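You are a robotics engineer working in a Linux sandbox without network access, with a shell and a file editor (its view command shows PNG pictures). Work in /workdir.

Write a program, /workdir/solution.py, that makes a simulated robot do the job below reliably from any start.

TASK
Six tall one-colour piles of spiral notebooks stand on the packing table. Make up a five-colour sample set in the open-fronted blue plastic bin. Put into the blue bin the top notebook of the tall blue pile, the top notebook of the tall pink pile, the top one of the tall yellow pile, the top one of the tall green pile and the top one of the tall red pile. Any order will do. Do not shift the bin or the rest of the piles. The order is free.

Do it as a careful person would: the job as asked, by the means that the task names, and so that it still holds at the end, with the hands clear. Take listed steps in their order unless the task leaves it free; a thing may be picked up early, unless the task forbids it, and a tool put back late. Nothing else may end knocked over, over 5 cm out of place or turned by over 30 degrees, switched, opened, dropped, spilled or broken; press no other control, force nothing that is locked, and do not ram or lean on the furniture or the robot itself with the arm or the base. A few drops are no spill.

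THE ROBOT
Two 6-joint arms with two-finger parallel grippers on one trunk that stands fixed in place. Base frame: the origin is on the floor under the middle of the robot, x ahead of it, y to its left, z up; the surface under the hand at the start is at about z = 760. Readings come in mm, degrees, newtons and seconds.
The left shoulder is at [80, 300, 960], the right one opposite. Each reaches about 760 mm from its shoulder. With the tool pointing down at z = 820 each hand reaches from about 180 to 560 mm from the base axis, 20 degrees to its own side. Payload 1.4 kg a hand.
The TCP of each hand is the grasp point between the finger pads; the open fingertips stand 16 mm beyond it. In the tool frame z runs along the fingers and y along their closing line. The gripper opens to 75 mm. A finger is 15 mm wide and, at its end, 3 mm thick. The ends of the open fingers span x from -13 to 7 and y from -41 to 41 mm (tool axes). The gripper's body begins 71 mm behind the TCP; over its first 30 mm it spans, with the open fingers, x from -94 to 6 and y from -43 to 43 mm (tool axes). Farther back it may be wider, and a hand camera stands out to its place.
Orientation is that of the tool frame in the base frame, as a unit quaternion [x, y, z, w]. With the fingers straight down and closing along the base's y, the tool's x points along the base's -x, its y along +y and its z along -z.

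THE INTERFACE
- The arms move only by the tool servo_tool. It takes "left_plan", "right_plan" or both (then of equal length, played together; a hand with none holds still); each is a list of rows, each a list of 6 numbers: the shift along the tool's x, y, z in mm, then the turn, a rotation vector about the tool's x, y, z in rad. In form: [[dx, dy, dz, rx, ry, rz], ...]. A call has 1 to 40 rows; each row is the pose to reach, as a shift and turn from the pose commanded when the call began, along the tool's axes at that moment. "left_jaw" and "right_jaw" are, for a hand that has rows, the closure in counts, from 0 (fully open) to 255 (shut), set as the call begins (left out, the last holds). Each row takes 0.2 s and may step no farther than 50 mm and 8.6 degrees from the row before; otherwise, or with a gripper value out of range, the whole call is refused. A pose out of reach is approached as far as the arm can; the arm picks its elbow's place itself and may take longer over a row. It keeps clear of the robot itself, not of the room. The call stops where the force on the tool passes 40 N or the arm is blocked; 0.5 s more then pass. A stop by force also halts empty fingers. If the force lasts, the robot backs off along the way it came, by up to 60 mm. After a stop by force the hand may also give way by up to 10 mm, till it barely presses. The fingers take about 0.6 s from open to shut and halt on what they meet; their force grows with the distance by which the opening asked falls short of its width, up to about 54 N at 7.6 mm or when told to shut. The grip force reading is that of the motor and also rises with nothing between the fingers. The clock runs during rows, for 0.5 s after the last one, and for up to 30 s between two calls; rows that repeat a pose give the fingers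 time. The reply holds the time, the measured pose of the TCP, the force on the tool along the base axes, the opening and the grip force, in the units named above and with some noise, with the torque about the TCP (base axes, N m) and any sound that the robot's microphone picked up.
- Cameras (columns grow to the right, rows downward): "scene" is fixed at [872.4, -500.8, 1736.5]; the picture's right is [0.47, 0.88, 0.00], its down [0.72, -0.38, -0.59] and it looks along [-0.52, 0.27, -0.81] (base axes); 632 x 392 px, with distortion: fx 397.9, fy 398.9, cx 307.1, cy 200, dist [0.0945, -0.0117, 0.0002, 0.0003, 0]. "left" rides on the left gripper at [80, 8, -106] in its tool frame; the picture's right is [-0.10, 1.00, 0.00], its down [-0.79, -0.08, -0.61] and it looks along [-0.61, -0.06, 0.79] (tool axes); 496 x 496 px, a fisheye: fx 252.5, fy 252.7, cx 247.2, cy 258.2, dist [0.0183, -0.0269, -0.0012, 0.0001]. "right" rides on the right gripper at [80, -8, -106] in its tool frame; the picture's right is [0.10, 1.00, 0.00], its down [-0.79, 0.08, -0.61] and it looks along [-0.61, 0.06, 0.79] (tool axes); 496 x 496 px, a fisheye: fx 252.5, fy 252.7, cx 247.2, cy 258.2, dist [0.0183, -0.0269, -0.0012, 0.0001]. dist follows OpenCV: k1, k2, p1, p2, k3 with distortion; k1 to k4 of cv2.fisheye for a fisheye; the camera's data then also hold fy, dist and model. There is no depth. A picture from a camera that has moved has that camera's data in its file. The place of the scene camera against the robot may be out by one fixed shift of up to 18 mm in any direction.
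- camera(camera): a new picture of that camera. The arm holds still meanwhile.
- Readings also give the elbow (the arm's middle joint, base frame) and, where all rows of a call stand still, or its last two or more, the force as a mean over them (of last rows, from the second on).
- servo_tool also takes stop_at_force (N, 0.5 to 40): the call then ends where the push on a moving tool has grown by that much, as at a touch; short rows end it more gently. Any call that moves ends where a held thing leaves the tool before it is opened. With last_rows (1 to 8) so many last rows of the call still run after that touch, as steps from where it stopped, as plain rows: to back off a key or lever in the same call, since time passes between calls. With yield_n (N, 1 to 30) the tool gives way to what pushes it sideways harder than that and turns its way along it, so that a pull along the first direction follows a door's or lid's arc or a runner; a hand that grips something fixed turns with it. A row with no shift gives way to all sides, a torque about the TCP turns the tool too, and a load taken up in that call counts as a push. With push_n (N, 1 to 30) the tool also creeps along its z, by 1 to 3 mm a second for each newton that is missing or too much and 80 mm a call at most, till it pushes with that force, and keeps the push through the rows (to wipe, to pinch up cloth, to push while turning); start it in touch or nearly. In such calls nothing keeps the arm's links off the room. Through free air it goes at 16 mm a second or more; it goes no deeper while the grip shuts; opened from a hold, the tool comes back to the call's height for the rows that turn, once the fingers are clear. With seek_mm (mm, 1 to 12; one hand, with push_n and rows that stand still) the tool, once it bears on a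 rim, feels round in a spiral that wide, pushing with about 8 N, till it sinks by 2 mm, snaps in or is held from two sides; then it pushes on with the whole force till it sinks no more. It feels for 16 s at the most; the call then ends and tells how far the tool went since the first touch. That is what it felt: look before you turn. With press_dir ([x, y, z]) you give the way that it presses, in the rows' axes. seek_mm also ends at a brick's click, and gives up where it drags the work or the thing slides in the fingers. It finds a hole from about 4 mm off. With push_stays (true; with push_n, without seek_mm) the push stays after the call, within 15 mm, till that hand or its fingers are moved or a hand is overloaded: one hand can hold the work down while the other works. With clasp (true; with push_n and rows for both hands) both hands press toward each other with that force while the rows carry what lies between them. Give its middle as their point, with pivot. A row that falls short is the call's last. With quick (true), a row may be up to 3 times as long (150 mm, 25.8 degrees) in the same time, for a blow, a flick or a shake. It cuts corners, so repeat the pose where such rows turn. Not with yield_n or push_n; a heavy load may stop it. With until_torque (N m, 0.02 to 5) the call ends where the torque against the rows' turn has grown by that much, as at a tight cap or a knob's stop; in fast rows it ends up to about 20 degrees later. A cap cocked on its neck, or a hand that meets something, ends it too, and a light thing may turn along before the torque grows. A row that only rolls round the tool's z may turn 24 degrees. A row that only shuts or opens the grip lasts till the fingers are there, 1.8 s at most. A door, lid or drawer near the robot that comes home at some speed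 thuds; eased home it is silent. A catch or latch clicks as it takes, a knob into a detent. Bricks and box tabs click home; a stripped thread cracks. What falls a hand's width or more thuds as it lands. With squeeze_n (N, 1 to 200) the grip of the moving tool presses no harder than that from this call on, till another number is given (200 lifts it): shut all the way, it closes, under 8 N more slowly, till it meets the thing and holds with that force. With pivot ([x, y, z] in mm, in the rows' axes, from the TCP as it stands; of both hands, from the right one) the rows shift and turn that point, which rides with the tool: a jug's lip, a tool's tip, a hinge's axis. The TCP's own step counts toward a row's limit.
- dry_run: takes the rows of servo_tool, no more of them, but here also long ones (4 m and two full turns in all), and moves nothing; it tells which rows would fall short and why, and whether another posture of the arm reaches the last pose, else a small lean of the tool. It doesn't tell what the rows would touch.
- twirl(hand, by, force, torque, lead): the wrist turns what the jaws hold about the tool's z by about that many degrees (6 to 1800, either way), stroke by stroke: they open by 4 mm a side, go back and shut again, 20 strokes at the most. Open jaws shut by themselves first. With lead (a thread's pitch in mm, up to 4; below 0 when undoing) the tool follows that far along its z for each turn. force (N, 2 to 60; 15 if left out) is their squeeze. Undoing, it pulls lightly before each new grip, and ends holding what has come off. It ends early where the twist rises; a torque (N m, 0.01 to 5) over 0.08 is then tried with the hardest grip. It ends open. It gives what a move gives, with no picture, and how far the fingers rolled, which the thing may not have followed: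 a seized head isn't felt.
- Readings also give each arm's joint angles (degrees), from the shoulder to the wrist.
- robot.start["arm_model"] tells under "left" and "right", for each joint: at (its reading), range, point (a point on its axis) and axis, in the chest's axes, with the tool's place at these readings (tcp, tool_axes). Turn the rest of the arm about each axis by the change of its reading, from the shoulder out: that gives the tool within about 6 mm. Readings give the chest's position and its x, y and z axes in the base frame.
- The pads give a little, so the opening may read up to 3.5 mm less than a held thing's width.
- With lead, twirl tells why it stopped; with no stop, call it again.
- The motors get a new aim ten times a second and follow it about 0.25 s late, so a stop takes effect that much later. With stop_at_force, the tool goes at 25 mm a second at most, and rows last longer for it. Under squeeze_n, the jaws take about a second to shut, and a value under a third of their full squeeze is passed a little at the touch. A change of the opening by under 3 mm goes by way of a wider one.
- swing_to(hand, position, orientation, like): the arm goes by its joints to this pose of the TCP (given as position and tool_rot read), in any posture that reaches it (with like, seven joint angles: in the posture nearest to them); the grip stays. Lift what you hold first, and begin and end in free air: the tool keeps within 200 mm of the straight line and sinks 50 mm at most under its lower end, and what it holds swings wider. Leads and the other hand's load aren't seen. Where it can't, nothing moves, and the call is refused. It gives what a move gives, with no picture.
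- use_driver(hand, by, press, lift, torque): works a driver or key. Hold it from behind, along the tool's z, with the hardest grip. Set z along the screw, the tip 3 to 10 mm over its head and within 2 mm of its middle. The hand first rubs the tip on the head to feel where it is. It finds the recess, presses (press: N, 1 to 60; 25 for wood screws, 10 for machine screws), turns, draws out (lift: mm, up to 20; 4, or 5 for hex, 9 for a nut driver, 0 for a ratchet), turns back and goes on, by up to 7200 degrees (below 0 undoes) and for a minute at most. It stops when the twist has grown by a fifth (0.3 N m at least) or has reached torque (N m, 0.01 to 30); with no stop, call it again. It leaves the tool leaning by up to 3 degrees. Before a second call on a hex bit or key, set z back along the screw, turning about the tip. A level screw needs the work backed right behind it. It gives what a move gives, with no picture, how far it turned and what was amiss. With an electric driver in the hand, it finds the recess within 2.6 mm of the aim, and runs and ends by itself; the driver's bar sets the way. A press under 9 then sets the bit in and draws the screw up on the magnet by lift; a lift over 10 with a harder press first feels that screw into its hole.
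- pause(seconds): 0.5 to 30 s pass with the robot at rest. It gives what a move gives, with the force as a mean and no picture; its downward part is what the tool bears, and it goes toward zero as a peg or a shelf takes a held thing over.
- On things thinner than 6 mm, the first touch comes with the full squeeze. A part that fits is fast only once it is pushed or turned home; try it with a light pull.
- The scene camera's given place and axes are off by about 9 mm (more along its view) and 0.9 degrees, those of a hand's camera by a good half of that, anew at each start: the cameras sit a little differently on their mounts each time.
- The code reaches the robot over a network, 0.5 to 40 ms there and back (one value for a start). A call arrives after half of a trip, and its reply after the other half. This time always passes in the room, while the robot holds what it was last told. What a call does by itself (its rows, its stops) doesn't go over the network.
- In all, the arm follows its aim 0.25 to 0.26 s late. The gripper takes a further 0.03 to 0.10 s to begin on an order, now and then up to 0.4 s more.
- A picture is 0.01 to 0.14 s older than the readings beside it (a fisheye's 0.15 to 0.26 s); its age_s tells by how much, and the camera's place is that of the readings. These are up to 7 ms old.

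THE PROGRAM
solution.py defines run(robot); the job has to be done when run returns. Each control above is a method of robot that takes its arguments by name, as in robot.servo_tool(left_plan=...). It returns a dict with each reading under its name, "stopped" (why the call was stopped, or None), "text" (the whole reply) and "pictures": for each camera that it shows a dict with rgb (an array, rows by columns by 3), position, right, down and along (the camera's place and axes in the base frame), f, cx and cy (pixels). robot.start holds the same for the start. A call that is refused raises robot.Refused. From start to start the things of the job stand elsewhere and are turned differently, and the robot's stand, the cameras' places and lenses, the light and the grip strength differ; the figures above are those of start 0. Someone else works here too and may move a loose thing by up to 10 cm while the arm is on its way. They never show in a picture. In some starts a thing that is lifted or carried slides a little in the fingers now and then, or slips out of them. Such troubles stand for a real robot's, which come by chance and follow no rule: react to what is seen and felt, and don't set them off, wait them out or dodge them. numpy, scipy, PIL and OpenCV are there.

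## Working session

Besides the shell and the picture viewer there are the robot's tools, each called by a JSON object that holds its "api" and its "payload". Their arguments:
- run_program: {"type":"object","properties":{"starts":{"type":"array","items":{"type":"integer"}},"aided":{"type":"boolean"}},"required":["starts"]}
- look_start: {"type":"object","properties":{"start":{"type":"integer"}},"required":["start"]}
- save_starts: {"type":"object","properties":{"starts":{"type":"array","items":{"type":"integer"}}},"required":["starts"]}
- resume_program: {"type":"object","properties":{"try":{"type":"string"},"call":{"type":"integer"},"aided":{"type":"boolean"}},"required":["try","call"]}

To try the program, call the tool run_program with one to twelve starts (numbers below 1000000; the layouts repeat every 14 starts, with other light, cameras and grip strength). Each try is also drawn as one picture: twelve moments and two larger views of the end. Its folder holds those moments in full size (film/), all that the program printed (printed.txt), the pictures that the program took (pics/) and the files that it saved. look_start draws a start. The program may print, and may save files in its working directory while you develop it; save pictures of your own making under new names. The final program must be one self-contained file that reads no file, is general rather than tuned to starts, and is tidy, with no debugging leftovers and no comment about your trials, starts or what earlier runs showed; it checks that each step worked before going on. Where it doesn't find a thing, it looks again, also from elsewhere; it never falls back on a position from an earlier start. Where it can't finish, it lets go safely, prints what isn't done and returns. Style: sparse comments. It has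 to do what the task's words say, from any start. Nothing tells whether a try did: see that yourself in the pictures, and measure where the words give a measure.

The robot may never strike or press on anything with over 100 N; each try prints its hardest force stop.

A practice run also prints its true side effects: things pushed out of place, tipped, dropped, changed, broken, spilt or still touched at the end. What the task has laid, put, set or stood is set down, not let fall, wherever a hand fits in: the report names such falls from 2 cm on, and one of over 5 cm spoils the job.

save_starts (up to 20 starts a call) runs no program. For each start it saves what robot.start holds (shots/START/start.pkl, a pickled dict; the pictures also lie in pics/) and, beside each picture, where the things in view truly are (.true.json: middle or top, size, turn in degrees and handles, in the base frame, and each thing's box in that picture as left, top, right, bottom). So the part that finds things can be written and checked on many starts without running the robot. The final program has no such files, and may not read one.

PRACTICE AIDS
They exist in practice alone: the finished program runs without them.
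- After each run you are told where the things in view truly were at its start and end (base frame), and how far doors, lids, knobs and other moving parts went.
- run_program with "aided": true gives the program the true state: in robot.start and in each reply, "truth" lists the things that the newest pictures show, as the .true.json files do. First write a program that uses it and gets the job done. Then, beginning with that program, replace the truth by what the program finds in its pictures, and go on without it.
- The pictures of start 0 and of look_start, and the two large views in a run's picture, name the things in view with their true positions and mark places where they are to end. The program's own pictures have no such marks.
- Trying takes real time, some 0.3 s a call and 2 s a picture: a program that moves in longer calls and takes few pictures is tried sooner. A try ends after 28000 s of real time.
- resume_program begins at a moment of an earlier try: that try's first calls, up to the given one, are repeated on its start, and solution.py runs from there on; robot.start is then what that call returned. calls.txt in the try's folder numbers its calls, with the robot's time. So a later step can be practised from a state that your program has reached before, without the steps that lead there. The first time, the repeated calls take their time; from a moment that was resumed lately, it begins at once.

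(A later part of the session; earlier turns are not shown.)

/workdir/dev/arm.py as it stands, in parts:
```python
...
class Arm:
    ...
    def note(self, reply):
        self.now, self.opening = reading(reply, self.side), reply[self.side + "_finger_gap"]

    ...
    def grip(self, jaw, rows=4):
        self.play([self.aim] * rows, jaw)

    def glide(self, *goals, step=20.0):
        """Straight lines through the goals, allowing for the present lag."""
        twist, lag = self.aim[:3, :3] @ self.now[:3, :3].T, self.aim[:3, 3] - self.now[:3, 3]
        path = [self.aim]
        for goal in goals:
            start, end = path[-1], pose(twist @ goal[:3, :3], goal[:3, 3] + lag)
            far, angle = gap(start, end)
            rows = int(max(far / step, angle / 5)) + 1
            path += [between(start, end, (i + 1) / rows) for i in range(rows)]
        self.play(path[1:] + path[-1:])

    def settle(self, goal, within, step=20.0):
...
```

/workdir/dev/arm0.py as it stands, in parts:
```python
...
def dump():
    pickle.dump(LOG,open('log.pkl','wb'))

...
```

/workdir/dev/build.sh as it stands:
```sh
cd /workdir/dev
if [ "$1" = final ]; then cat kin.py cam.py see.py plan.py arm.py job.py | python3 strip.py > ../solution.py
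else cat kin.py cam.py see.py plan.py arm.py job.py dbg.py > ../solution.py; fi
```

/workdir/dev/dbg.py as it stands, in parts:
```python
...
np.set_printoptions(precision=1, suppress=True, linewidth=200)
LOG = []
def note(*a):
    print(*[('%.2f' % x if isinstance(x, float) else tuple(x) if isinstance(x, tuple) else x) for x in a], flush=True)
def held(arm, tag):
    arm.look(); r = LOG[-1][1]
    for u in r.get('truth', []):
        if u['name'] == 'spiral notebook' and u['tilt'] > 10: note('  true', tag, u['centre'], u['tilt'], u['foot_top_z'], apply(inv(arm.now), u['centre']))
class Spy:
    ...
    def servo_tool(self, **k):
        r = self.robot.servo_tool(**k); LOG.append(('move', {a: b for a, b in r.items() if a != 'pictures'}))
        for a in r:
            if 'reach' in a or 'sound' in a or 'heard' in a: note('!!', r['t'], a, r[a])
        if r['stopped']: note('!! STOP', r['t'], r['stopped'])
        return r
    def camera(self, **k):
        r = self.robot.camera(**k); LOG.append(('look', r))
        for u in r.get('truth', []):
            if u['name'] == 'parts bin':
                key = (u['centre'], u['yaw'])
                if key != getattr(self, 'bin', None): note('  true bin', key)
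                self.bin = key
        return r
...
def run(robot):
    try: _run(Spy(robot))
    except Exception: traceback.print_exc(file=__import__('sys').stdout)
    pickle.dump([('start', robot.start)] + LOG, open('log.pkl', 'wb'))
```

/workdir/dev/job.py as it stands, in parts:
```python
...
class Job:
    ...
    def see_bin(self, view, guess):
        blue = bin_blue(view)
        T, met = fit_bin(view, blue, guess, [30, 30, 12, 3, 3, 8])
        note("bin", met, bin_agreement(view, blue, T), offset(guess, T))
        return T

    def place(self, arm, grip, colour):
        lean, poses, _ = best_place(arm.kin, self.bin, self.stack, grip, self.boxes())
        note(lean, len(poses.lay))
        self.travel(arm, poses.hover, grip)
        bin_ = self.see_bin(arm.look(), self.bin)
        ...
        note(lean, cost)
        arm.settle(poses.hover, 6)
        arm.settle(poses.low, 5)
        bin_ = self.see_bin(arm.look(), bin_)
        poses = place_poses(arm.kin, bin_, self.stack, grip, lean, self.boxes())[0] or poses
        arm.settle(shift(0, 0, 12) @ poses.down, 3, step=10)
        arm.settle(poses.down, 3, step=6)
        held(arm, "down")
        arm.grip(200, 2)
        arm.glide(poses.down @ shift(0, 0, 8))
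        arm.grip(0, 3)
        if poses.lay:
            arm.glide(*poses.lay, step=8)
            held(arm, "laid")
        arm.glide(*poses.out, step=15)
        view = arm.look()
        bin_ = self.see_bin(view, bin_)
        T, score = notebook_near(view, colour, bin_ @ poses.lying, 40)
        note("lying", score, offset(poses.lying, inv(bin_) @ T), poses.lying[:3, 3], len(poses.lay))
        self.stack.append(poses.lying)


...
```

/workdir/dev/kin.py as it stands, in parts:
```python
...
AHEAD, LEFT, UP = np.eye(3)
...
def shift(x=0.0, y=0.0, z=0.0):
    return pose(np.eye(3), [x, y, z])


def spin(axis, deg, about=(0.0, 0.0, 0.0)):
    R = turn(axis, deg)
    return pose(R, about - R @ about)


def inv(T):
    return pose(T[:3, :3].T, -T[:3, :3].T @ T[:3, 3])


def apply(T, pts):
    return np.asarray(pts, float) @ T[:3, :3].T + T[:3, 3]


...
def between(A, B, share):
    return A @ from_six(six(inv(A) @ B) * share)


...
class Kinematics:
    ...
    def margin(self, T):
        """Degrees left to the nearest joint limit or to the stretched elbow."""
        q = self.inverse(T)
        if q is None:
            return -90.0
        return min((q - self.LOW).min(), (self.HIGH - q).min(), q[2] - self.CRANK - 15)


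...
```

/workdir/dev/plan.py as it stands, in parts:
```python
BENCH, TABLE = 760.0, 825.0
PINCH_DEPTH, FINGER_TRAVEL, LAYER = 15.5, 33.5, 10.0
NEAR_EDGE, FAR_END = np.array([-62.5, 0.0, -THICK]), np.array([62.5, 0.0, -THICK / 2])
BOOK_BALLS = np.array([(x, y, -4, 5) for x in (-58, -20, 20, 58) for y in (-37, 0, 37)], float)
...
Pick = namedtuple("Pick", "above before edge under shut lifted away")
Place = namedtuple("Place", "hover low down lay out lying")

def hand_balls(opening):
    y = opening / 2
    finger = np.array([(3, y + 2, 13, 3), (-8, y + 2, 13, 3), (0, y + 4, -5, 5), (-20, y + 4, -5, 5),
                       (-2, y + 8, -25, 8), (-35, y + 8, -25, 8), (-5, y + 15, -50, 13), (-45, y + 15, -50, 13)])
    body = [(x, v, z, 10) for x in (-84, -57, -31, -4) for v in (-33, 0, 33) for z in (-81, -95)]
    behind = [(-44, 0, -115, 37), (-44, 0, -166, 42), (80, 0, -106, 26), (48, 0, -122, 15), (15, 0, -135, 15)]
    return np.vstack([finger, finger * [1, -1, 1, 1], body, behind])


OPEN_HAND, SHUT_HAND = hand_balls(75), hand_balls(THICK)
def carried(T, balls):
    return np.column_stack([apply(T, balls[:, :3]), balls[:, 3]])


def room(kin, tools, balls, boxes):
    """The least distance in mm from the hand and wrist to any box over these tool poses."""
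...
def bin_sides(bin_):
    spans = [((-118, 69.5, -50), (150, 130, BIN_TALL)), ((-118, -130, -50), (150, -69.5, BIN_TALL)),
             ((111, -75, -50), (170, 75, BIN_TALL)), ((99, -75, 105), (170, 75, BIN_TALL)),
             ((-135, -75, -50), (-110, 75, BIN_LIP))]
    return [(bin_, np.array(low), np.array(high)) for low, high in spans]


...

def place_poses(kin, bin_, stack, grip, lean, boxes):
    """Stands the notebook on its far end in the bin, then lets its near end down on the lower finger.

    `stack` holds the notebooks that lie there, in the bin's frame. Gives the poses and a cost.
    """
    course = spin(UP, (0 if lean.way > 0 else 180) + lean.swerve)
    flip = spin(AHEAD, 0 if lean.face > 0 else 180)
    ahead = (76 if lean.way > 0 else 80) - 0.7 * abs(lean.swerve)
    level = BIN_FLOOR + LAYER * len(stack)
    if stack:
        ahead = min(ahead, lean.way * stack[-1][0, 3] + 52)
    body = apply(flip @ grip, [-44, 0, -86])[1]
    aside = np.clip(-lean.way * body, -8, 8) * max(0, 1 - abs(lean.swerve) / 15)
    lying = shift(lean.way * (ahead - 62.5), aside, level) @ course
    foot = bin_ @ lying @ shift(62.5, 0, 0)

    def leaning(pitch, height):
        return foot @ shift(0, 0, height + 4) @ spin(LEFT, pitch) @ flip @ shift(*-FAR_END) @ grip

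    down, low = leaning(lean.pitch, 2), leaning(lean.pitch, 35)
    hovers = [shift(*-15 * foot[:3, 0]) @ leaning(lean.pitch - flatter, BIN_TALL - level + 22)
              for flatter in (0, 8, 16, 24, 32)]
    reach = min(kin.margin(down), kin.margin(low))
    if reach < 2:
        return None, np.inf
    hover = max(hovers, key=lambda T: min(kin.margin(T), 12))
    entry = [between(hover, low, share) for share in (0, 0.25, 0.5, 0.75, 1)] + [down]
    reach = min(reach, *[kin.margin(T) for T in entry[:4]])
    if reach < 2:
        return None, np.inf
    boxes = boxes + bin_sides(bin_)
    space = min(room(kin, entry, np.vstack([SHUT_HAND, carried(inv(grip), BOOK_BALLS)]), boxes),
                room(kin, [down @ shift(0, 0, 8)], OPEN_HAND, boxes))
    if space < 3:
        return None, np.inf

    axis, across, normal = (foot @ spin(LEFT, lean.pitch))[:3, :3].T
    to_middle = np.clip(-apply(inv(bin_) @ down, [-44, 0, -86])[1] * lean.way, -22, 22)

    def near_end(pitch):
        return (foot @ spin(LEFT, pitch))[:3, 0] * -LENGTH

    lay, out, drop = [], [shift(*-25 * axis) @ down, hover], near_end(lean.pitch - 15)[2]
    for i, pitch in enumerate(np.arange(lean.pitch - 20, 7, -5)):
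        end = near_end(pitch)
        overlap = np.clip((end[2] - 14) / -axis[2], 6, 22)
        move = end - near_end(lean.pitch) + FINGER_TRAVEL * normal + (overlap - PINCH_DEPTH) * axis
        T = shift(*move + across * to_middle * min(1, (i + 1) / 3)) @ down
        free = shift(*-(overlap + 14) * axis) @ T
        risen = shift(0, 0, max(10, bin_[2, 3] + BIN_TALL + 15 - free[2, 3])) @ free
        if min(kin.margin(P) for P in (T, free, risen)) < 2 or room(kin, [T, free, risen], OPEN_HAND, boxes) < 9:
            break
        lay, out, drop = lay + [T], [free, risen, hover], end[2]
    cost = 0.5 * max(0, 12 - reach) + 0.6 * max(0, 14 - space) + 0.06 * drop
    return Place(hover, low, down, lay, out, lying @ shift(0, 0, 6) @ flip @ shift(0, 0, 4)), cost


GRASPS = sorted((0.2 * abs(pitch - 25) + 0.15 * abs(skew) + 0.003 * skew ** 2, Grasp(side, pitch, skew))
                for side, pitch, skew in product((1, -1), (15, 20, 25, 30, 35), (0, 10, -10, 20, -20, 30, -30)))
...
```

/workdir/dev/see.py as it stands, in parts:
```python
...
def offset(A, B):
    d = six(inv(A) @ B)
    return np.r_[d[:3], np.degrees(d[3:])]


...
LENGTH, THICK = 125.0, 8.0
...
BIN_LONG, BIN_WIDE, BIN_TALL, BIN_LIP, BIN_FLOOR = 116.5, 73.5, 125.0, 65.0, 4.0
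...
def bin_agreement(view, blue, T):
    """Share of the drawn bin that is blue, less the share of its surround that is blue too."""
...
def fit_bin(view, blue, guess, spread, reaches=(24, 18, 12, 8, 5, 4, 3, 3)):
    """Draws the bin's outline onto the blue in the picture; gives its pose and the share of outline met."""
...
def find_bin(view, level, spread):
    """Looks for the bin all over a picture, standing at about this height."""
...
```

View /workdir/tmp/a.png

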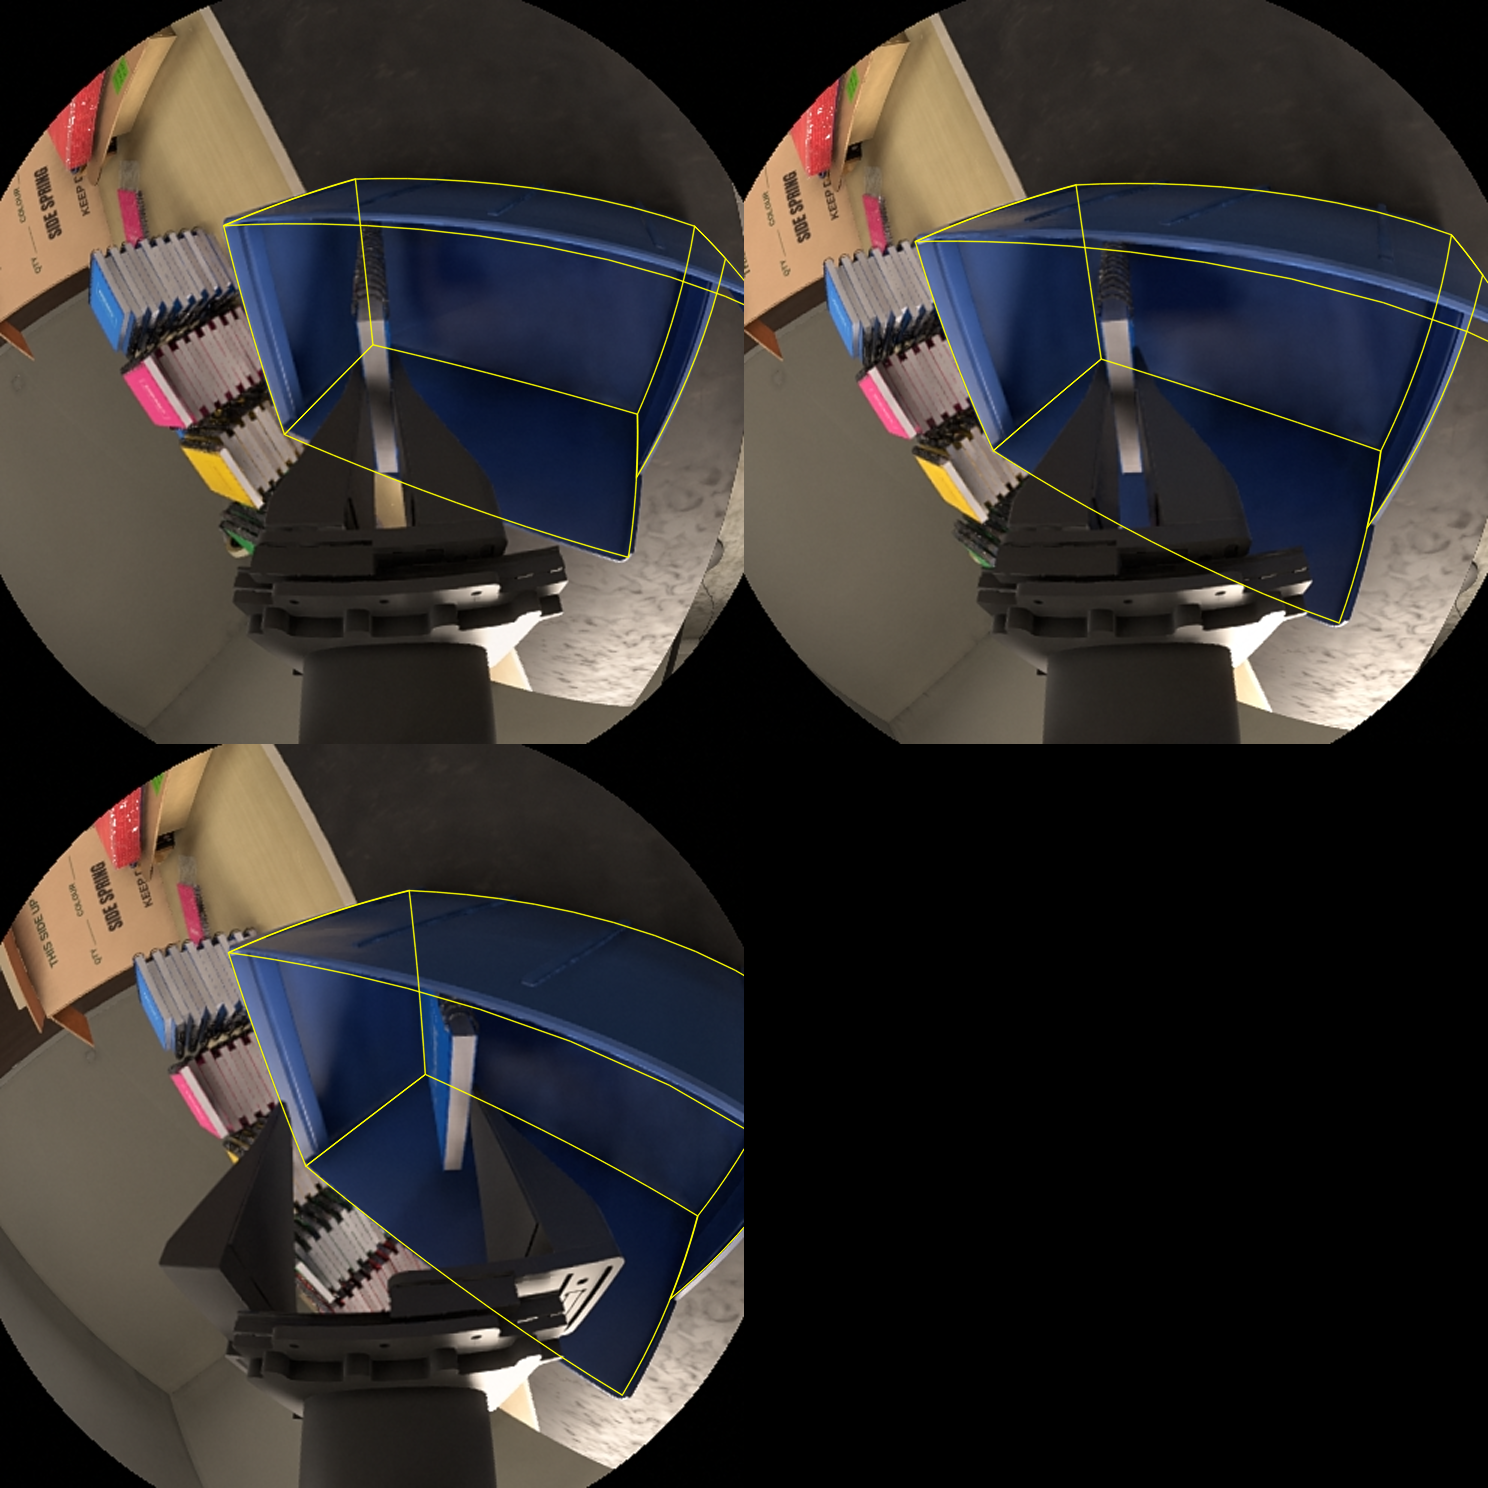

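View /workdir/tmp/b.png

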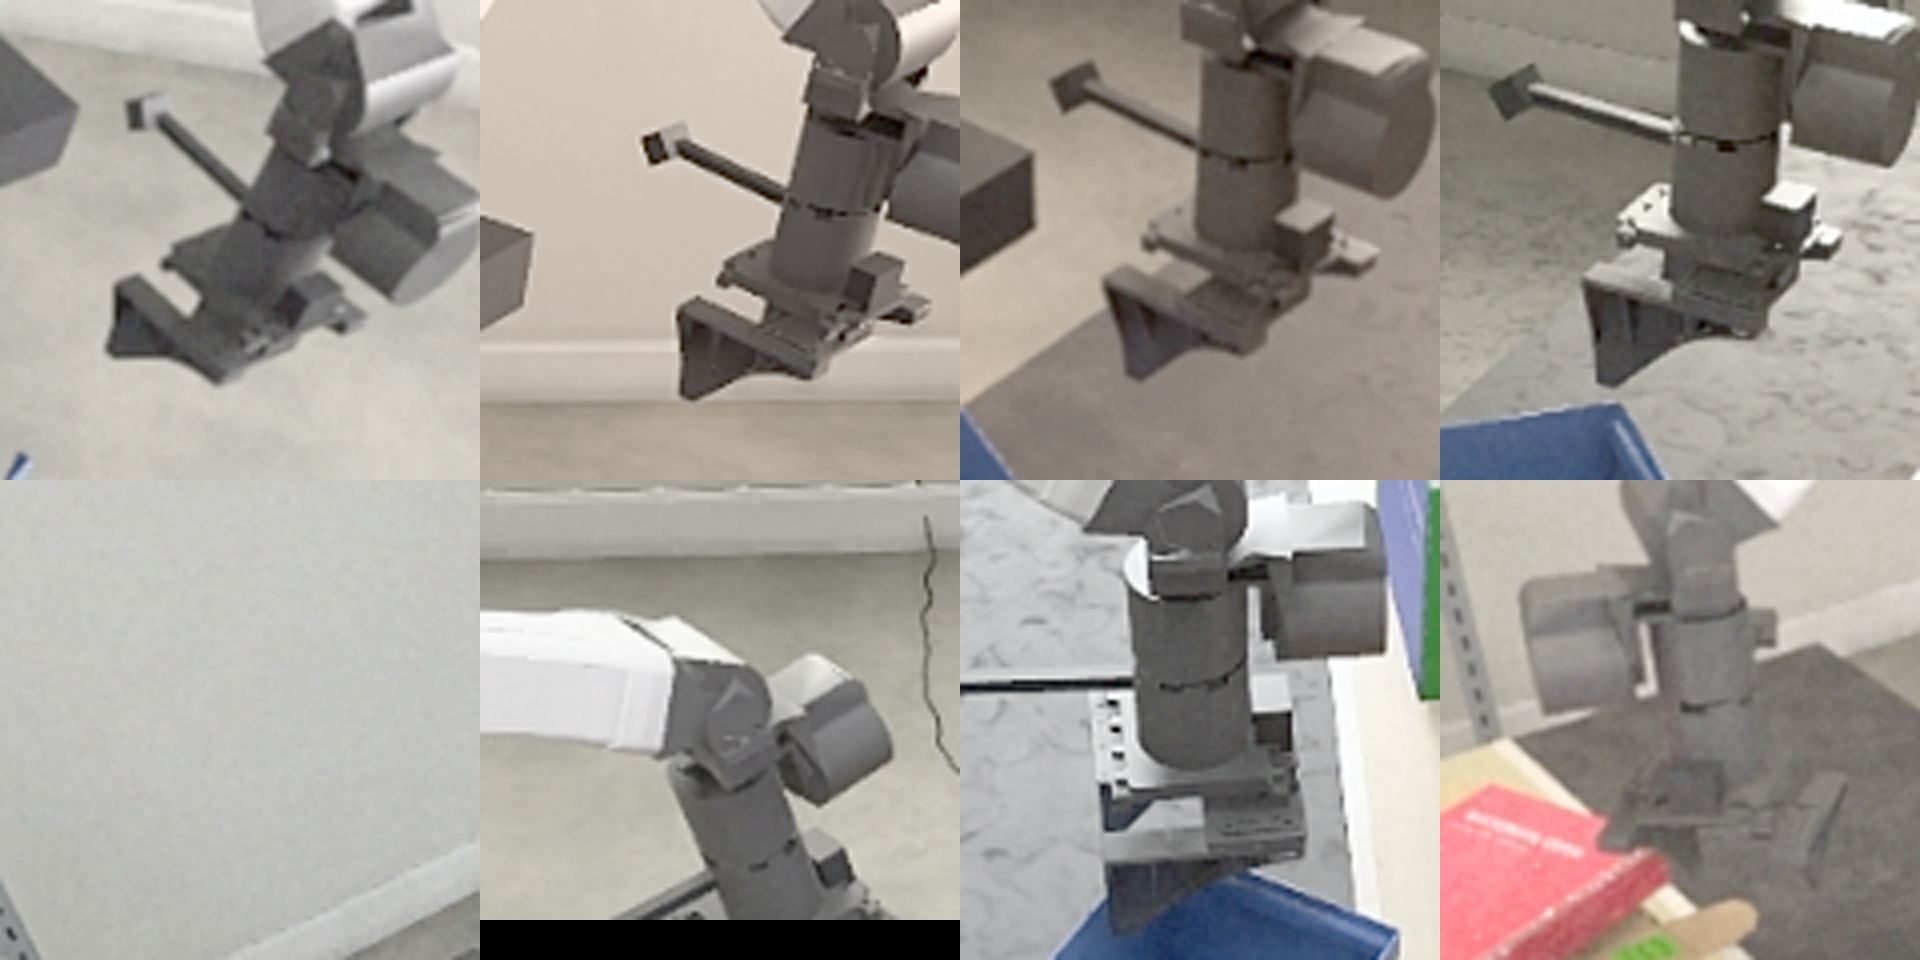

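```bash
cd /workdir/dev; python3 - <<'E'
s=open('plan.py').read()
s=s.replace('''    finger = np.array([(3, y + 2, 13, 3), (-8, y + 2, 13, 3), (0, y + 4, -5, 5), (-20, y + 4, -5, 5),
                       (-2, y + 8, -25, 8), (-35, y + 8, -25, 8), (-5, y + 15, -50, 13), (-45, y + 15, -50, 13)])
    body = [(x, v, z, 10) for x in (-84, -57, -31, -4) for v in (-33, 0, 33) for z in (-81, -95)]
''','''    finger = [(4, y + 2, 13, 3), (-10, y + 2, 13, 3), (1, y + 4, -5, 5), (-25, y + 4, -5, 5), (-1, y + 8, -25, 8),
              (-44, y + 8, -25, 8), (-1, y + 13, -42, 8), (-66, y + 13, -42, 8)]
    finger = np.array(finger + [(x, y + 21, z, 6) for x in (-88, -44, 1) for z in (-56, -68)])
    body = [(x, v, z, 8) for x in (-86, -44, -2) for v in (-37, 37) for z in (-79, -97)]
''')
a=s.index('def place_poses'); b=s.index('GRASPS =')
s=s[:a]+'''def place_poses(kin, bin_, stack, grip, lean, boxes):
    """Stands the notebook on its far end in the bin, then lets its near end down on the lower finger.

    `stack` holds the notebooks that lie there, in the bin's frame. Gives the poses and a cost.
    """
    flip = spin(AHEAD, 0 if lean.face > 0 else 180)
    ahead = (76 if lean.way > 0 else 80) - 0.7 * abs(lean.swerve)
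    level = BIN_FLOOR + LAYER * len(stack)
    if stack:
        ahead = min(ahead, lean.way * stack[-1][0, 3] + 52)
    lying = shift(lean.way * (ahead - 62.5), 0, level) @ spin(UP, (0 if lean.way > 0 else 180) + lean.swerve)
    foot = bin_ @ lying @ shift(62.5, 0, 0)

    def leaning(pitch, height):
        return foot @ shift(0, 0, height + 4) @ spin(LEFT, pitch) @ flip @ shift(*-FAR_END) @ grip

    def centring(T, limit):
        return bin_[:3, 1] * np.clip(-apply(inv(bin_) @ T, [-44, 0, -61])[1], -limit, limit)

    aside = centring(leaning(lean.pitch, 0), 12 * max(0, 1 - abs(lean.swerve) / 15))
    down, low = shift(*aside) @ leaning(lean.pitch, 0), shift(*aside / 2) @ leaning(lean.pitch, 35)
    reach = min(kin.margin(down), kin.margin(low))
    if reach < 2:
        return None, np.inf
    hovers = [shift(*-15 * foot[:3, 0]) @ leaning(lean.pitch - flatter, BIN_TALL - level + 22)
              for flatter in (0, 8, 16, 24, 32)]
    hover = max(hovers, key=lambda T: min(kin.margin(T), 12))
    entry = [between(hover, low, share) for share in (0, 0.25, 0.5, 0.75, 1)] + [down]
    reach = min(reach, *[kin.margin(T) for T in entry[:4]])
    if reach < 2:
        return None, np.inf
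    axis, _, normal = (foot @ spin(LEFT, lean.pitch))[:3, :3].T
    loose = shift(*8 * axis + centring(down, 8)) @ down
    boxes = boxes + bin_sides(bin_)
    space = min(room(kin, entry, np.vstack([SHUT_HAND, carried(inv(grip), BOOK_BALLS)]), boxes),
                room(kin, [loose], OPEN_HAND, boxes) - 3)
    if space < 4:
        return None, np.inf

    def near_end(pitch):
        return (foot @ spin(LEFT, pitch))[:3, 0] * -LENGTH

    lay, out, drop = [], [shift(*-38 * axis) @ loose], near_end(lean.pitch - 15)[2]
    for pitch in np.arange(lean.pitch - 20, 7, -5):
        end = near_end(pitch)
        overlap = np.clip((end[2] - 14) / -axis[2], 8, 22)
        T = shift(*end - near_end(lean.pitch) + FINGER_TRAVEL * normal + (overlap - PINCH_DEPTH) * axis) @ down
        T = shift(*centring(T, 14)) @ T
        free = shift(*-(overlap + 14) * axis) @ T
        risen = shift(0, 0, max(10, bin_[2, 3] + BIN_TALL + 15 - free[2, 3])) @ free
        if min(kin.margin(P) for P in (T, free, risen)) < 2 or room(kin, [T, free, risen], OPEN_HAND, boxes) < 13:
            break
        lay, out, drop = lay + [T], [free, risen], end[2]
    cost = 0.5 * max(0, 12 - reach) + 0.6 * max(0, 14 - space) + 0.06 * drop
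    lying = shift(*aside @ bin_[:3, :3]) @ lying @ shift(0, 0, 6) @ flip @ shift(0, 0, 4)
    return Place(hover, low, down, loose, lay, out + [hover], lying), cost


'''+s[b:]
s=s.replace('"hover low down lay out lying"','"hover low down loose lay out lying"')
open('plan.py','w').write(s)

s=open('job.py').read()
s=s.replace('''        arm.grip(200, 2)
        arm.glide(poses.down @ shift(0, 0, 8))
        arm.grip(0, 3)
        if poses.lay:
            arm.glide(*poses.lay, step=8)
            held(arm, "laid")
''','''        arm.grip(200, 1)
        arm.settle(poses.loose, 3)
        arm.grip(0, 3)
        note("opened", offset(poses.loose, arm.now))
        if poses.lay:
            arm.glide(*poses.lay, step=8)
            note("laid", offset(poses.lay[-1], arm.now))
''')
s=s.replace('''        T, met = fit_bin(view, blue, guess, [30, 30, 12, 3, 3, 8])
        note("bin", met, bin_agreement(view, blue, T), offset(guess, T))
        return T
''','''        T, met = fit_bin(view, blue, guess, [30, 30, 12, 3, 3, 8])
        note("bin", met, bin_agreement(view, blue, T), offset(guess, T))
        if met < 0.8:
            T, _ = find_bin(view, BENCH, [60, 60, 12, 3, 3, 40])
            T, met = fit_bin(view, blue, T, [30, 30, 12, 3, 3, 8])
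            note("bin again", met, bin_agreement(view, blue, T), offset(guess, T))
        return T
''')
open('job.py','w').write(s)
s=open('arm.py').read()
s=s.replace('''self.aim[:3, 3] - self.now[:3, 3]
''','''self.aim[:3, 3] - self.now[:3, 3]
        lag *= min(1, 22 / max(np.linalg.norm(lag), 1))
''')
open('arm.py','w').write(s)
s=open('dbg.py').read()
s=s.replace("r = self.robot.servo_tool(**k);","t=time.time(); r = self.robot.servo_tool(**k); WALL[0]+=time.time()-t;").replace("r = self.robot.camera(**k);","t=time.time(); r = self.robot.camera(**k); WALL[1]+=time.time()-t;").replace("LOG = []","LOG = []; WALL=[0,0]; T0=time.time()")
s=s.replace("    pickle.dump(","    note('wall', time.time()-T0, WALL, time.process_time())\n    pickle.dump(")
s=s.replace("    print(*[","    print(file=open('notes.txt','a'), *[")
open('dbg.py','w').write(s)
E
python3 t11.py; sh build.sh
```

```text
0 blue right (1, 25, -10) (-1, 0, 58, 1) cost 7.8 pick 1.4 lay 1 end 38 [-17.5  -8.5  14. ] 36 1.0s
0 pink right (-1, 25, 10) (-1, 0, 74, -1) cost 9.4 pick 0.0 lay 6 end 29 [ -7. -12.  16.] 35 1.2s
0 yellow right (-1, 25, 0) (-1, -8, 66, -1) cost 9.6 pick 0.0 lay 2 end 41 [ 3.5 -5.6 26. ] 39 1.2s
0 green right (-1, 25, 0) (-1, -8, 58, -1) cost 9.3 pick 0.0 lay 0 end 43 [14.  -5.6 36. ] 38 0.8s
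0 red right (-1, 15, 10) (-1, 0, 58, -1) cost 11.9 pick 0.0 lay 0 end 43 [ 24.5 -12.   46. ] 41 1.2s
1 blue right (1, 25, 0) (-1, 0, 74, 1) cost 4.0 pick 0.0 lay 7 end 24 [-17.5 -12.   14. ] 23 0.9s
1 pink right (1, 25, 0) (-1, 0, 82, 1) cost 4.2 pick 0.0 lay 9 end 22 [ -7. -12.  24.] 22 1.2s
1 yellow left (-1, 25, 0) (1, 0, 58, 1) cost 2.9 pick 0.0 lay 4 end 23 [-17.5 -12.   34. ] 21 0.6s
1 green left (-1, 25, 0) (1, 0, 58, 1) cost 2.3 pick 0.0 lay 5 end 18 [-28. -12.  44.] 21 0.3s
1 red left (-1, 25, 0) (1, 0, 58, 1) cost 2.3 pick 0.0 lay 5 end 18 [-38.5 -12.   54. ] 21 0.3s
2 blue right (-1, 25, 20) (1, 8, 66, 1) cost 10.8 pick 0.0 lay 2 end 41 [ 7.9 -1.3 14. ] 28 1.8s
2 pink right (-1, 25, 20) (1, 8, 58, 1) cost 10.0 pick 0.0 lay 1 end 38 [-2.6  2.1 24. ] 22 1.1s
2 yellow right (-1, 25, 20) (1, 8, 58, 1) cost 9.5 pick 0.0 lay 2 end 33 [-13.1   2.1  34. ] 17 0.8s
2 green right (-1, 25, 20) (1, 8, 58, 1) cost 8.9 pick 0.0 lay 3 end 28 [-23.6   2.1  44. ] 15 0.6s
2 red right (-1, 25, 20) (1, 8, 58, 1) cost 9.6 pick 0.0 lay 4 end 23 [-34.1   2.1  54. ] 15 0.6s
3 blue right (-1, 25, 0) (1, 8, 66, 1) cost 5.0 pick 0.0 lay 5 end 26 [ 7.9 -5.6 14. ] 13 1.1s
3 pink left (1, 25, 0) (1, 0, 58, 1) cost 2.9 pick 0.0 lay 4 end 23 [-2.6 12.  24. ] 11 0.6s
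3 yellow left (-1, 25, 0) (1, 0, 58, 1) cost 2.3 pick 0.0 lay 5 end 18 [-13.1 -12.   34. ] 12 0.2s
3 green left (-1, 25, 0) (1, 0, 58, 1) cost 2.3 pick 0.0 lay 5 end 18 [-23.6 -12.   44. ] 14 0.4s
3 red left (-1, 25, 0) (1, 0, 58, 1) cost 2.3 pick 0.0 lay 5 end 18 [-34.1 -12.   54. ] 18 0.4s
5 blue right (-1, 25, 10) (1, 0, 50, 1) cost 6.6 pick 0.0 lay 0 end 35 [ 13.5 -12.   14. ] 14 1.4s
5 pink left (1, 25, 0) (1, 0, 58, 1) cost 2.9 pick 0.0 lay 4 end 23 [ 3. 12. 24.] 13 0.6s
5 yellow left (1, 25, 0) (1, 0, 66, 1) cost 1.9 pick 0.0 lay 8 end 11 [-7.5 12.  34. ] 13 0.5s
5 green left (1, 25, 0) (1, 0, 66, 1) cost 1.9 pick 0.0 lay 8 end 11 [-18.  12.  44.] 13 0.5s
5 red left (1, 25, 0) (1, 0, 58, 1) cost 2.3 pick 0.0 lay 5 end 18 [-28.5  12.   54. ] 18 0.7s
6 blue right (1, 25, 0) (1, 0, 58, 1) cost 3.5 pick 0.0 lay 3 end 28 [13.5 12.  14. ] 14 1.0s
6 pink right (1, 25, 0) (1, 0, 58, 1) cost 3.9 pick 0.9 lay 4 end 23 [ 3. 12. 24.] 14 1.0s
6 yellow left (1, 30, -10) (1, 0, 58, 1) cost 5.7 pick 0.0 lay 4 end 23 [-7.5  8.5 34. ] 16 1.2s
6 green left (1, 25, -10) (1, 0, 58, 1) cost 4.1 pick 0.0 lay 5 end 18 [-18.    8.5  44. ] 18 1.2s
6 red left (1, 25, -10) (1, 0, 58, 1) cost 4.1 pick 0.0 lay 5 end 18 [-28.5   8.5  54. ] 19 1.0s
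7 blue left (1, 25, 0) (-1, -8, 66, 1) cost 7.6 pick 0.6 lay 1 end 46 [-11.9  -5.6  14. ] 21 2.9s
7 pink left (-1, 25, 0) (-1, 0, 82, 1) cost 4.8 pick 0.0 lay 8 end 27 [-1.4 12.  24. ] 15 1.5s
7 yellow left (1, 25, 0) (-1, 0, 66, 1) cost 5.4 pick 0.0 lay 2 end 41 [  9.1 -12.   34. ] 13 1.5s
7 green left (-1, 25, 0) (-1, 0, 58, 1) cost 5.1 pick 0.0 lay 0 end 43 [19.6 12.  44. ] 11 1.5s
7 red left (-1, 25, 0) (-1, 0, 58, 1) cost 5.1 pick 0.0 lay 0 end 43 [30.1 12.  54. ] 11 1.6s
8 blue right (1, 25, 0) (1, 0, 58, 1) cost 3.5 pick 0.0 lay 3 end 28 [13.5 12.  14. ] 13 1.0s
8 pink right (1, 25, 0) (1, 0, 58, 1) cost 3.9 pick 0.9 lay 4 end 23 [ 3. 12. 24.] 13 1.1s
8 yellow left (1, 35, -10) (1, 0, 58, 1) cost 6.7 pick 0.0 lay 4 end 23 [-7.5  8.5 34. ] 14 1.6s
8 green left (1, 25, -10) (1, 0, 58, 1) cost 4.1 pick 0.0 lay 5 end 18 [-18.    8.5  44. ] 17 1.2s
8 red left (1, 25, -10) (1, 0, 58, 1) cost 4.1 pick 0.0 lay 5 end 18 [-28.5   8.5  54. ] 19 1.2s
9 blue right (1, 25, 0) (-1, 0, 74, 1) cost 4.0 pick 0.0 lay 7 end 24 [-17.5 -12.   14. ] 20 0.8s
9 pink left (-1, 25, 0) (1, 0, 66, 1) cost 4.3 pick 0.6 lay 5 end 26 [-28. -12.  24.] 23 1.1s
9 yellow left (-1, 25, 0) (1, 0, 58, 1) cost 3.5 pick 0.0 lay 3 end 28 [-38.5 -12.   34. ] 23 0.7s
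9 green left (-1, 25, 0) (1, 0, 58, 1) cost 3.5 pick 0.0 lay 3 end 28 [-49. -12.  44.] 23 0.6s
9 red left (-1, 25, 0) (1, 0, 58, 1) cost 3.5 pick 0.0 lay 3 end 28 [-59.5 -12.   54. ] 22 0.6s
10 blue right (-1, 25, 0) (-1, 0, 74, 1) cost 4.0 pick 0.0 lay 7 end 24 [-17.5  12.   14. ] 18 0.9s
10 pink right (-1, 25, 0) (-1, 0, 82, 1) cost 4.2 pick 0.0 lay 9 end 22 [-7. 12. 24.] 18 0.8s
10 yellow right (-1, 30, 0) (-1, 0, 58, 1) cost 6.1 pick 0.0 lay 0 end 43 [ 3.5 12.  34. ] 15 1.1s
10 green right (-1, 25, 0) (-1, 0, 58, 1) cost 5.1 pick 0.0 lay 0 end 43 [14. 12. 44.] 16 0.8s
10 red right (-1, 15, 10) (-1, 0, 58, 1) cost 8.9 pick 0.0 lay 0 end 43 [24.5 12.  54. ] 19 1.0s
12 blue right (1, 25, 0) (-1, 0, 74, 1) cost 4.0 pick 0.0 lay 7 end 24 [-17.5 -12.   14. ] 23 0.8s
12 pink right (1, 25, 0) (-1, 0, 82, 1) cost 4.9 pick 0.0 lay 9 end 22 [ -7. -12.  24.] 24 1.3s
12 yellow left (-1, 25, 0) (1, 0, 58, 1) cost 2.9 pick 0.0 lay 4 end 23 [-17.5 -12.   34. ] 20 0.5s
12 green left (-1, 25, 0) (1, 0, 58, 1) cost 2.3 pick 0.0 lay 5 end 18 [-28. -12.  44.] 20 0.2s
12 red left (-1, 25, 0) (1, 0, 58, 1) cost 2.3 pick 0.0 lay 5 end 18 [-38.5 -12.   54. ] 20 0.3s
13 blue right (-1, 25, 10) (1, 0, 58, 1) cost 5.9 pick 0.0 lay 2 end 33 [ 13.5 -12.   14. ] 24 0.6s
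13 pink right (-1, 25, 10) (1, 0, 58, 1) cost 5.3 pick 0.0 lay 3 end 28 [  3. -12.  24.] 20 0.5s
13 yellow right (-1, 25, 10) (1, 0, 58, 1) cost 4.7 pick 0.0 lay 4 end 23 [ -7.5 -12.   34. ] 16 0.4s
13 green right (-1, 25, 10) (1, 0, 58, 1) cost 4.7 pick 0.0 lay 5 end 18 [-18. -12.  44.] 15 0.3s
13 red right (-1, 15, 20) (1, 0, 58, 1) cost 9.1 pick 0.0 lay 4 end 23 [-28.5  -3.9  54. ] 14 0.5s
```

{"api": "run_program", "payload": {"starts": [0,1,7], "aided": true}}

```text
start 0: the program ran to its end; ended at 245 s after 162 calls; force stops 0; side effects: none; picture: runs/008_start0/film.png
truly, at the start (base frame, mm): spiral notebook middle [417.0, -523.0, 906.0], turned 45.0 degrees; parts bin middle [425.0, 8.0, 822.0], turned -159.0 degrees; spiral notebook middle [494.0, -454.0, 906.0], turned 45.0 degrees; spiral notebook middle [570.0, -370.0, 896.0], turned 45.0 degrees; spiral notebook middle [736.0, -210.0, 924.0], turned 45.0 degrees; spiral notebook middle [654.0, -284.0, 916.0], turned 45.0 degrees; far ear of the mailer box flap middle [158.0, -581.0, 826.0], turned to 0.0 degrees (shut 95.0, open 0.0); mailer box flap middle [238.0, -655.0, 826.0], turned to 0.1 degrees (shut 100.0, open 0.0); wrapped exercise book pack middle [187.0, -727.0, 854.0], turned -113.0 degrees; exercise book middle [163.0, -739.0, 832.0], turned -115.0 degrees; notebook cover middle [420.0, -520.0, 910.0], turned to -0.0 degrees (shut 0.0, open 185.0); near ear of the mailer box flap middle [325.0, -719.0, 826.0], turned to 0.0 degrees (shut 95.0, open 0.0); mailer box lid middle [138.0, -776.0, 826.0], turned to -0.0 degrees (shut 0.0, open 170.0); spiral notebook middle [432.0, -547.0, 895.0], turned 55.0 degrees; stiff spiral notebook middle [435.0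, -545.0, 878.0], turned 55.0 degrees; notebook cover middle [434.0, -543.0, 900.0], turned to -0.0 degrees (shut 0.0, open 185.0)
truly, at the end (base frame, mm): spiral notebook middle [418.0, 46.0, 769.0], turned -172.0 degrees; parts bin middle [425.0, 9.0, 822.0], turned -160.0 degrees; spiral notebook middle [409.0, 12.0, 788.0], turned 18.0 degrees; spiral notebook middle [736.0, -210.0, 924.0], turned 45.0 degrees; spiral notebook middle [412.0, 8.0, 799.0], turned 12.0 degrees; notebook cover middle [739.0, -207.0, 928.0], turned to -0.0 degrees (shut 0.0, open 185.0); notebook cover middle [755.0, -226.0, 917.0], turned to -0.0 degrees (shut 0.0, open 185.0); notebook cover middle [760.0, -221.0, 909.0], turned to -0.0 degrees (shut 0.0, open 185.0); spiral notebook middle [751.0, -229.0, 913.0], turned 41.0 degrees; spiral notebook middle [764.0, -218.0, 905.0], turned -139.0 degrees; stiff spiral notebook middle [751.0, -228.0, 896.0], turned 43.0 degrees; stiff spiral notebook middle [765.0, -220.0, 887.0], turned -139.0 degrees; stiff spiral notebook middle [753.0, -231.0, 878.0], turned 41.0 degrees; stiff spiral notebook middle [763.0, -218.0, 870.0], turned -137.0 degrees; stiff spiral notebook middle [753.0, -230.0, 861.0], turned 43.0 degrees; stiff spiral notebook middle [764.0, -218.0, 852.0], turned -137.0 degrees
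truly, parts that move: far ear of the mailer box flap turns from 95 (shut) to 0 (open) degrees: 0 at the start, 0 to 0 on the way, 0 at the end; mailer box flap turns from 100 (shut) to 0 (open) degrees: 0.1 at the start, 0.1 to 0.1 on the way, 0.1 at the end; notebook cover turns from 0 (shut) to 185 (open) degrees: -0 at the start, -0 to -0 on the way, -0 at the end; near ear of the mailer box flap turns from 95 (shut) to 0 (open) degrees: 0 at the start, 0 to 0 on the way, 0 at the end; mailer box lid turns from 0 (shut) to 170 (open) degrees: -0 at the start, -0 to -0 on the way, -0 at the end; notebook cover turns from 0 (shut) to 185 (open) degrees: -0 at the start, -0 to -0 on the way, -0 at the end; notebook cover turns from 0 (shut) to 185 (open) degrees: -0 at the start, -0 to -0 on the way, -0 at the end; notebook cover turns from 0 (shut) to 185 (open) degrees: -0 at the start, -0 to -0 on the way, -0 at the end
Traceback (most recent call last):
  File "solution.py", line 974, in run
    try: _run(Spy(robot))
         ~~~~^^^^^^^^^^^^
  File "solution.py", line 942, in run
    arm, grip = job.pick(colour)
                ~~~~~~~~^^^^^^^^
  File "solution.py", line 880, in pick
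    raise Setback("lost sight of the notebook")
<run_path>.Setback: lost sight of the notebook

start 1: the program ran to its end; ended at 259 s after 178 calls; force stops 0; side effects: spiral notebook was let fall 4 cm into its place; picture: runs/008_start1/film.png
truly, at the start (base frame, mm): spiral notebook middle [715.0, -175.0, 906.0], turned 90.0 degrees; parts bin middle [321.0, -118.0, 822.0], turned 180.0 degrees; spiral notebook middle [720.0, -72.0, 906.0], turned 90.0 degrees; spiral notebook middle [715.0, 42.0, 896.0], turned 90.0 degrees; spiral notebook middle [719.0, 272.0, 924.0], turned 90.0 degrees; spiral notebook middle [714.0, 162.0, 916.0], turned 90.0 degrees; far ear of the mailer box flap middle [572.0, -399.0, 826.0], turned to 0.0 degrees (shut 95.0, open 0.0); mailer box flap middle [681.0, -395.0, 826.0], turned to 0.1 degrees (shut 100.0, open 0.0); notebook cover middle [719.0, 276.0, 928.0], turned to -0.0 degrees (shut 0.0, open 185.0); notebook cover middle [714.0, 167.0, 919.0], turned to -0.0 degrees (shut 0.0, open 185.0); notebook cover middle [715.0, -170.0, 910.0], turned to -0.0 degrees (shut 0.0, open 185.0); stiff spiral notebook middle [744.0, 286.0, 870.0], turned -92.0 degrees; stiff spiral notebook middle [743.0, 270.0, 896.0], turned 88.0 degrees; spiral notebook middle [744.0, 286.0, 905.0], turned -94.0 degrees; notebook cover middle [744.0, 281.0, 909.0], turned to -0.0 degrees (shut 0.0, open 185.0); spiral notebook middle [743.0, 269.0, 913.0], turned 86.0 degrees
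truly, at the end (base frame, mm): spiral notebook middle [313.0, -75.0, 769.0], turned 176.0 degrees; parts bin middle [321.0, -118.0, 822.0], turned 179.0 degrees; spiral notebook middle [301.0, -80.0, 779.0], turned 172.0 degrees; spiral notebook middle [300.0, -114.0, 789.0], turned -7.0 degrees; spiral notebook middle [306.0, -116.0, 810.0], turned 6.0 degrees; spiral notebook middle [294.0, -120.0, 800.0], turned 1.0 degrees; far ear of the mailer box flap middle [572.0, -399.0, 826.0], turned to 0.0 degrees (shut 95.0, open 0.0); wrapped exercise book pack middle [696.0, -482.0, 854.0], turned -68.0 degrees; exercise book middle [688.0, -507.0, 832.0], turned -70.0 degrees; mailer box flap middle [681.0, -395.0, 826.0], turned to 0.1 degrees (shut 100.0, open 0.0); notebook cover middle [311.0, -116.0, 814.0], turned to -0.0 degrees (shut 0.0, open 185.0); notebook cover middle [299.0, -120.0, 804.0], turned to -0.0 degrees (shut 0.0, open 185.0); copy paper box middle [699.0, 567.0, 844.0], turned 93.0 degrees; mailer box lid middle [696.0, -551.0, 826.0], turned to -0.0 degrees (shut 0.0, open 170.0); notebook cover middle [305.0, -114.0, 794.0], turned to -0.0 degrees (shut 0.0, open 185.0); notebook cover middle [771.0, 403.0, 944.0], turned to -0.0 degrees (shut 0.0, open 185.0)
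truly, parts that move: far ear of the mailer box flap turns from 95 (shut) to 0 (open) degrees: 0 at the start, 0 to 0 on the way, 0 at the end; mailer box flap turns from 100 (shut) to 0 (open) degrees: 0.1 at the start, 0.1 to 0.1 on the way, 0.1 at the end; notebook cover turns from 0 (shut) to 185 (open) degrees: -0 at the start, -0 to -0 on the way, -0 at the end; notebook cover turns from 0 (shut) to 185 (open) degrees: -0 at the start, -0 to -0 on the way, -0 at the end; notebook cover turns from 0 (shut) to 185 (open) degrees: -0 at the start, -0 to -0 on the way, -0 at the end; notebook cover turns from 0 (shut) to 185 (open) degrees: -0 at the start, -0 to -0 on the way, -0 at the end; notebook cover turns from 0 (shut) to 185 (open) degrees: -0 at the start, -0 to -0 on the way, -0 at the end; notebook cover turns from 0 (shut) to 185 (open) degrees: -0 at the start, -0 to -0 on the way, -0 at the end

start 7: the program ran to its end; ended at 257 s after 181 calls; force stops 0; side effects: none; picture: runs/008_start7/film.png
truly, at the start (base frame, mm): spiral notebook middle [715.0, -25.0, 906.0], turned 90.0 degrees; parts bin middle [457.0, 362.0, 822.0], turned 100.0 degrees; spiral notebook middle [720.0, 78.0, 906.0], turned 90.0 degrees; spiral notebook middle [715.0, 192.0, 896.0], turned 90.0 degrees; spiral notebook middle [719.0, 422.0, 924.0], turned 90.0 degrees; spiral notebook middle [714.0, 312.0, 916.0], turned 90.0 degrees; far ear of the mailer box flap middle [572.0, -249.0, 826.0], turned to 0.0 degrees (shut 95.0, open 0.0); mailer box flap middle [681.0, -245.0, 826.0], turned to 0.1 degrees (shut 100.0, open 0.0); exercise book middle [688.0, -357.0, 832.0], turned -70.0 degrees; wrapped exercise book pack middle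 [696.0, -332.0, 854.0], turned -68.0 degrees; notebook cover middle [714.0, 317.0, 919.0], turned to -0.0 degrees (shut 0.0, open 185.0); mailer box lid middle [696.0, -401.0, 826.0], turned to -0.0 degrees (shut 0.0, open 170.0); mailer box middle [696.0, -398.0, 792.0], turned 95.0 degrees; notebook cover middle [715.0, 196.0, 900.0], turned to -0.0 degrees (shut 0.0, open 185.0); notebook cover middle [732.0, 323.0, 900.0], turned to -0.0 degrees (shut 0.0, open 185.0); spiral notebook middle [732.0, 328.0, 896.0], turned -90.0 degrees
truly, at the end (base frame, mm): parts bin middle [457.0, 362.0, 822.0], turned 100.0 degrees; spiral notebook middle [748.0, 414.0, 924.0], turned 95.0 degrees; notebook cover middle [747.0, 419.0, 928.0], turned to -0.0 degrees (shut 0.0, open 185.0); notebook cover middle [745.0, 420.0, 917.0], turned to -0.0 degrees (shut 0.0, open 185.0); spiral notebook middle [745.0, 415.0, 913.0], turned 86.0 degrees; notebook cover middle [745.0, 427.0, 909.0], turned to -0.0 degrees (shut 0.0, open 185.0); spiral notebook middle [745.0, 432.0, 905.0], turned -94.0 degrees; stiff spiral notebook middle [744.0, 416.0, 896.0], turned 88.0 degrees; stiff spiral notebook middle [747.0, 432.0, 887.0], turned -94.0 degrees; stiff spiral notebook middle [747.0, 415.0, 878.0], turned 86.0 degrees; spiral notebook middle [732.0, 329.0, 896.0], turned -90.0 degrees; notebook cover middle [735.0, 318.0, 909.0], turned to -0.0 degrees (shut 0.0, open 185.0); notebook cover middle [732.0, 324.0, 900.0], turned to -0.0 degrees (shut 0.0, open 185.0); stiff spiral notebook middle [745.0, 432.0, 870.0], turned -92.0 degrees; spiral notebook middle [735.0, 313.0, 905.0], turned 91.0 degrees; stiff spiral notebook middle [746.0, 417.0, 861.0], turned 88.0 degrees
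truly, parts that move: far ear of the mailer box flap turns from 95 (shut) to 0 (open) degrees: 0 at the start, 0 to 0 on the way, 0 at the end; mailer box flap turns from 100 (shut) to 0 (open) degrees: 0.1 at the start, 0.1 to 0.1 on the way, 0.1 at the end; notebook cover turns from 0 (shut) to 185 (open) degrees: -0 at the start, -0 to -0 on the way, -0 at the end; mailer box lid turns from 0 (shut) to 170 (open) degrees: -0 at the start, -0 to -0 on the way, -0 at the end; notebook cover turns from 0 (shut) to 185 (open) degrees: -0 at the start, -0 to -0 on the way, -0 at the end; notebook cover turns from 0 (shut) to 185 (open) degrees: -0 at the start, -0 to -0 on the way, -0 at the end; notebook cover turns from 0 (shut) to 185 (open) degrees: -0 at the start, -0 to -0 on the way, -0 at the end; notebook cover turns from 0 (shut) to 185 (open) degrees: -0 at the start, -0 to -0 on the way, -0 at the end
Traceback (most recent call last):
  File "solution.py", line 974, in run
    try: _run(Spy(robot))
         ~~~~^^^^^^^^^^^^
  File "solution.py", line 942, in run
    arm, grip = job.pick(colour)
                ~~~~~~~~^^^^^^^^
  File "solution.py", line 888, in pick
    raise Setback("the pinch missed")
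<run_path>.Setback: the pinch missed
```

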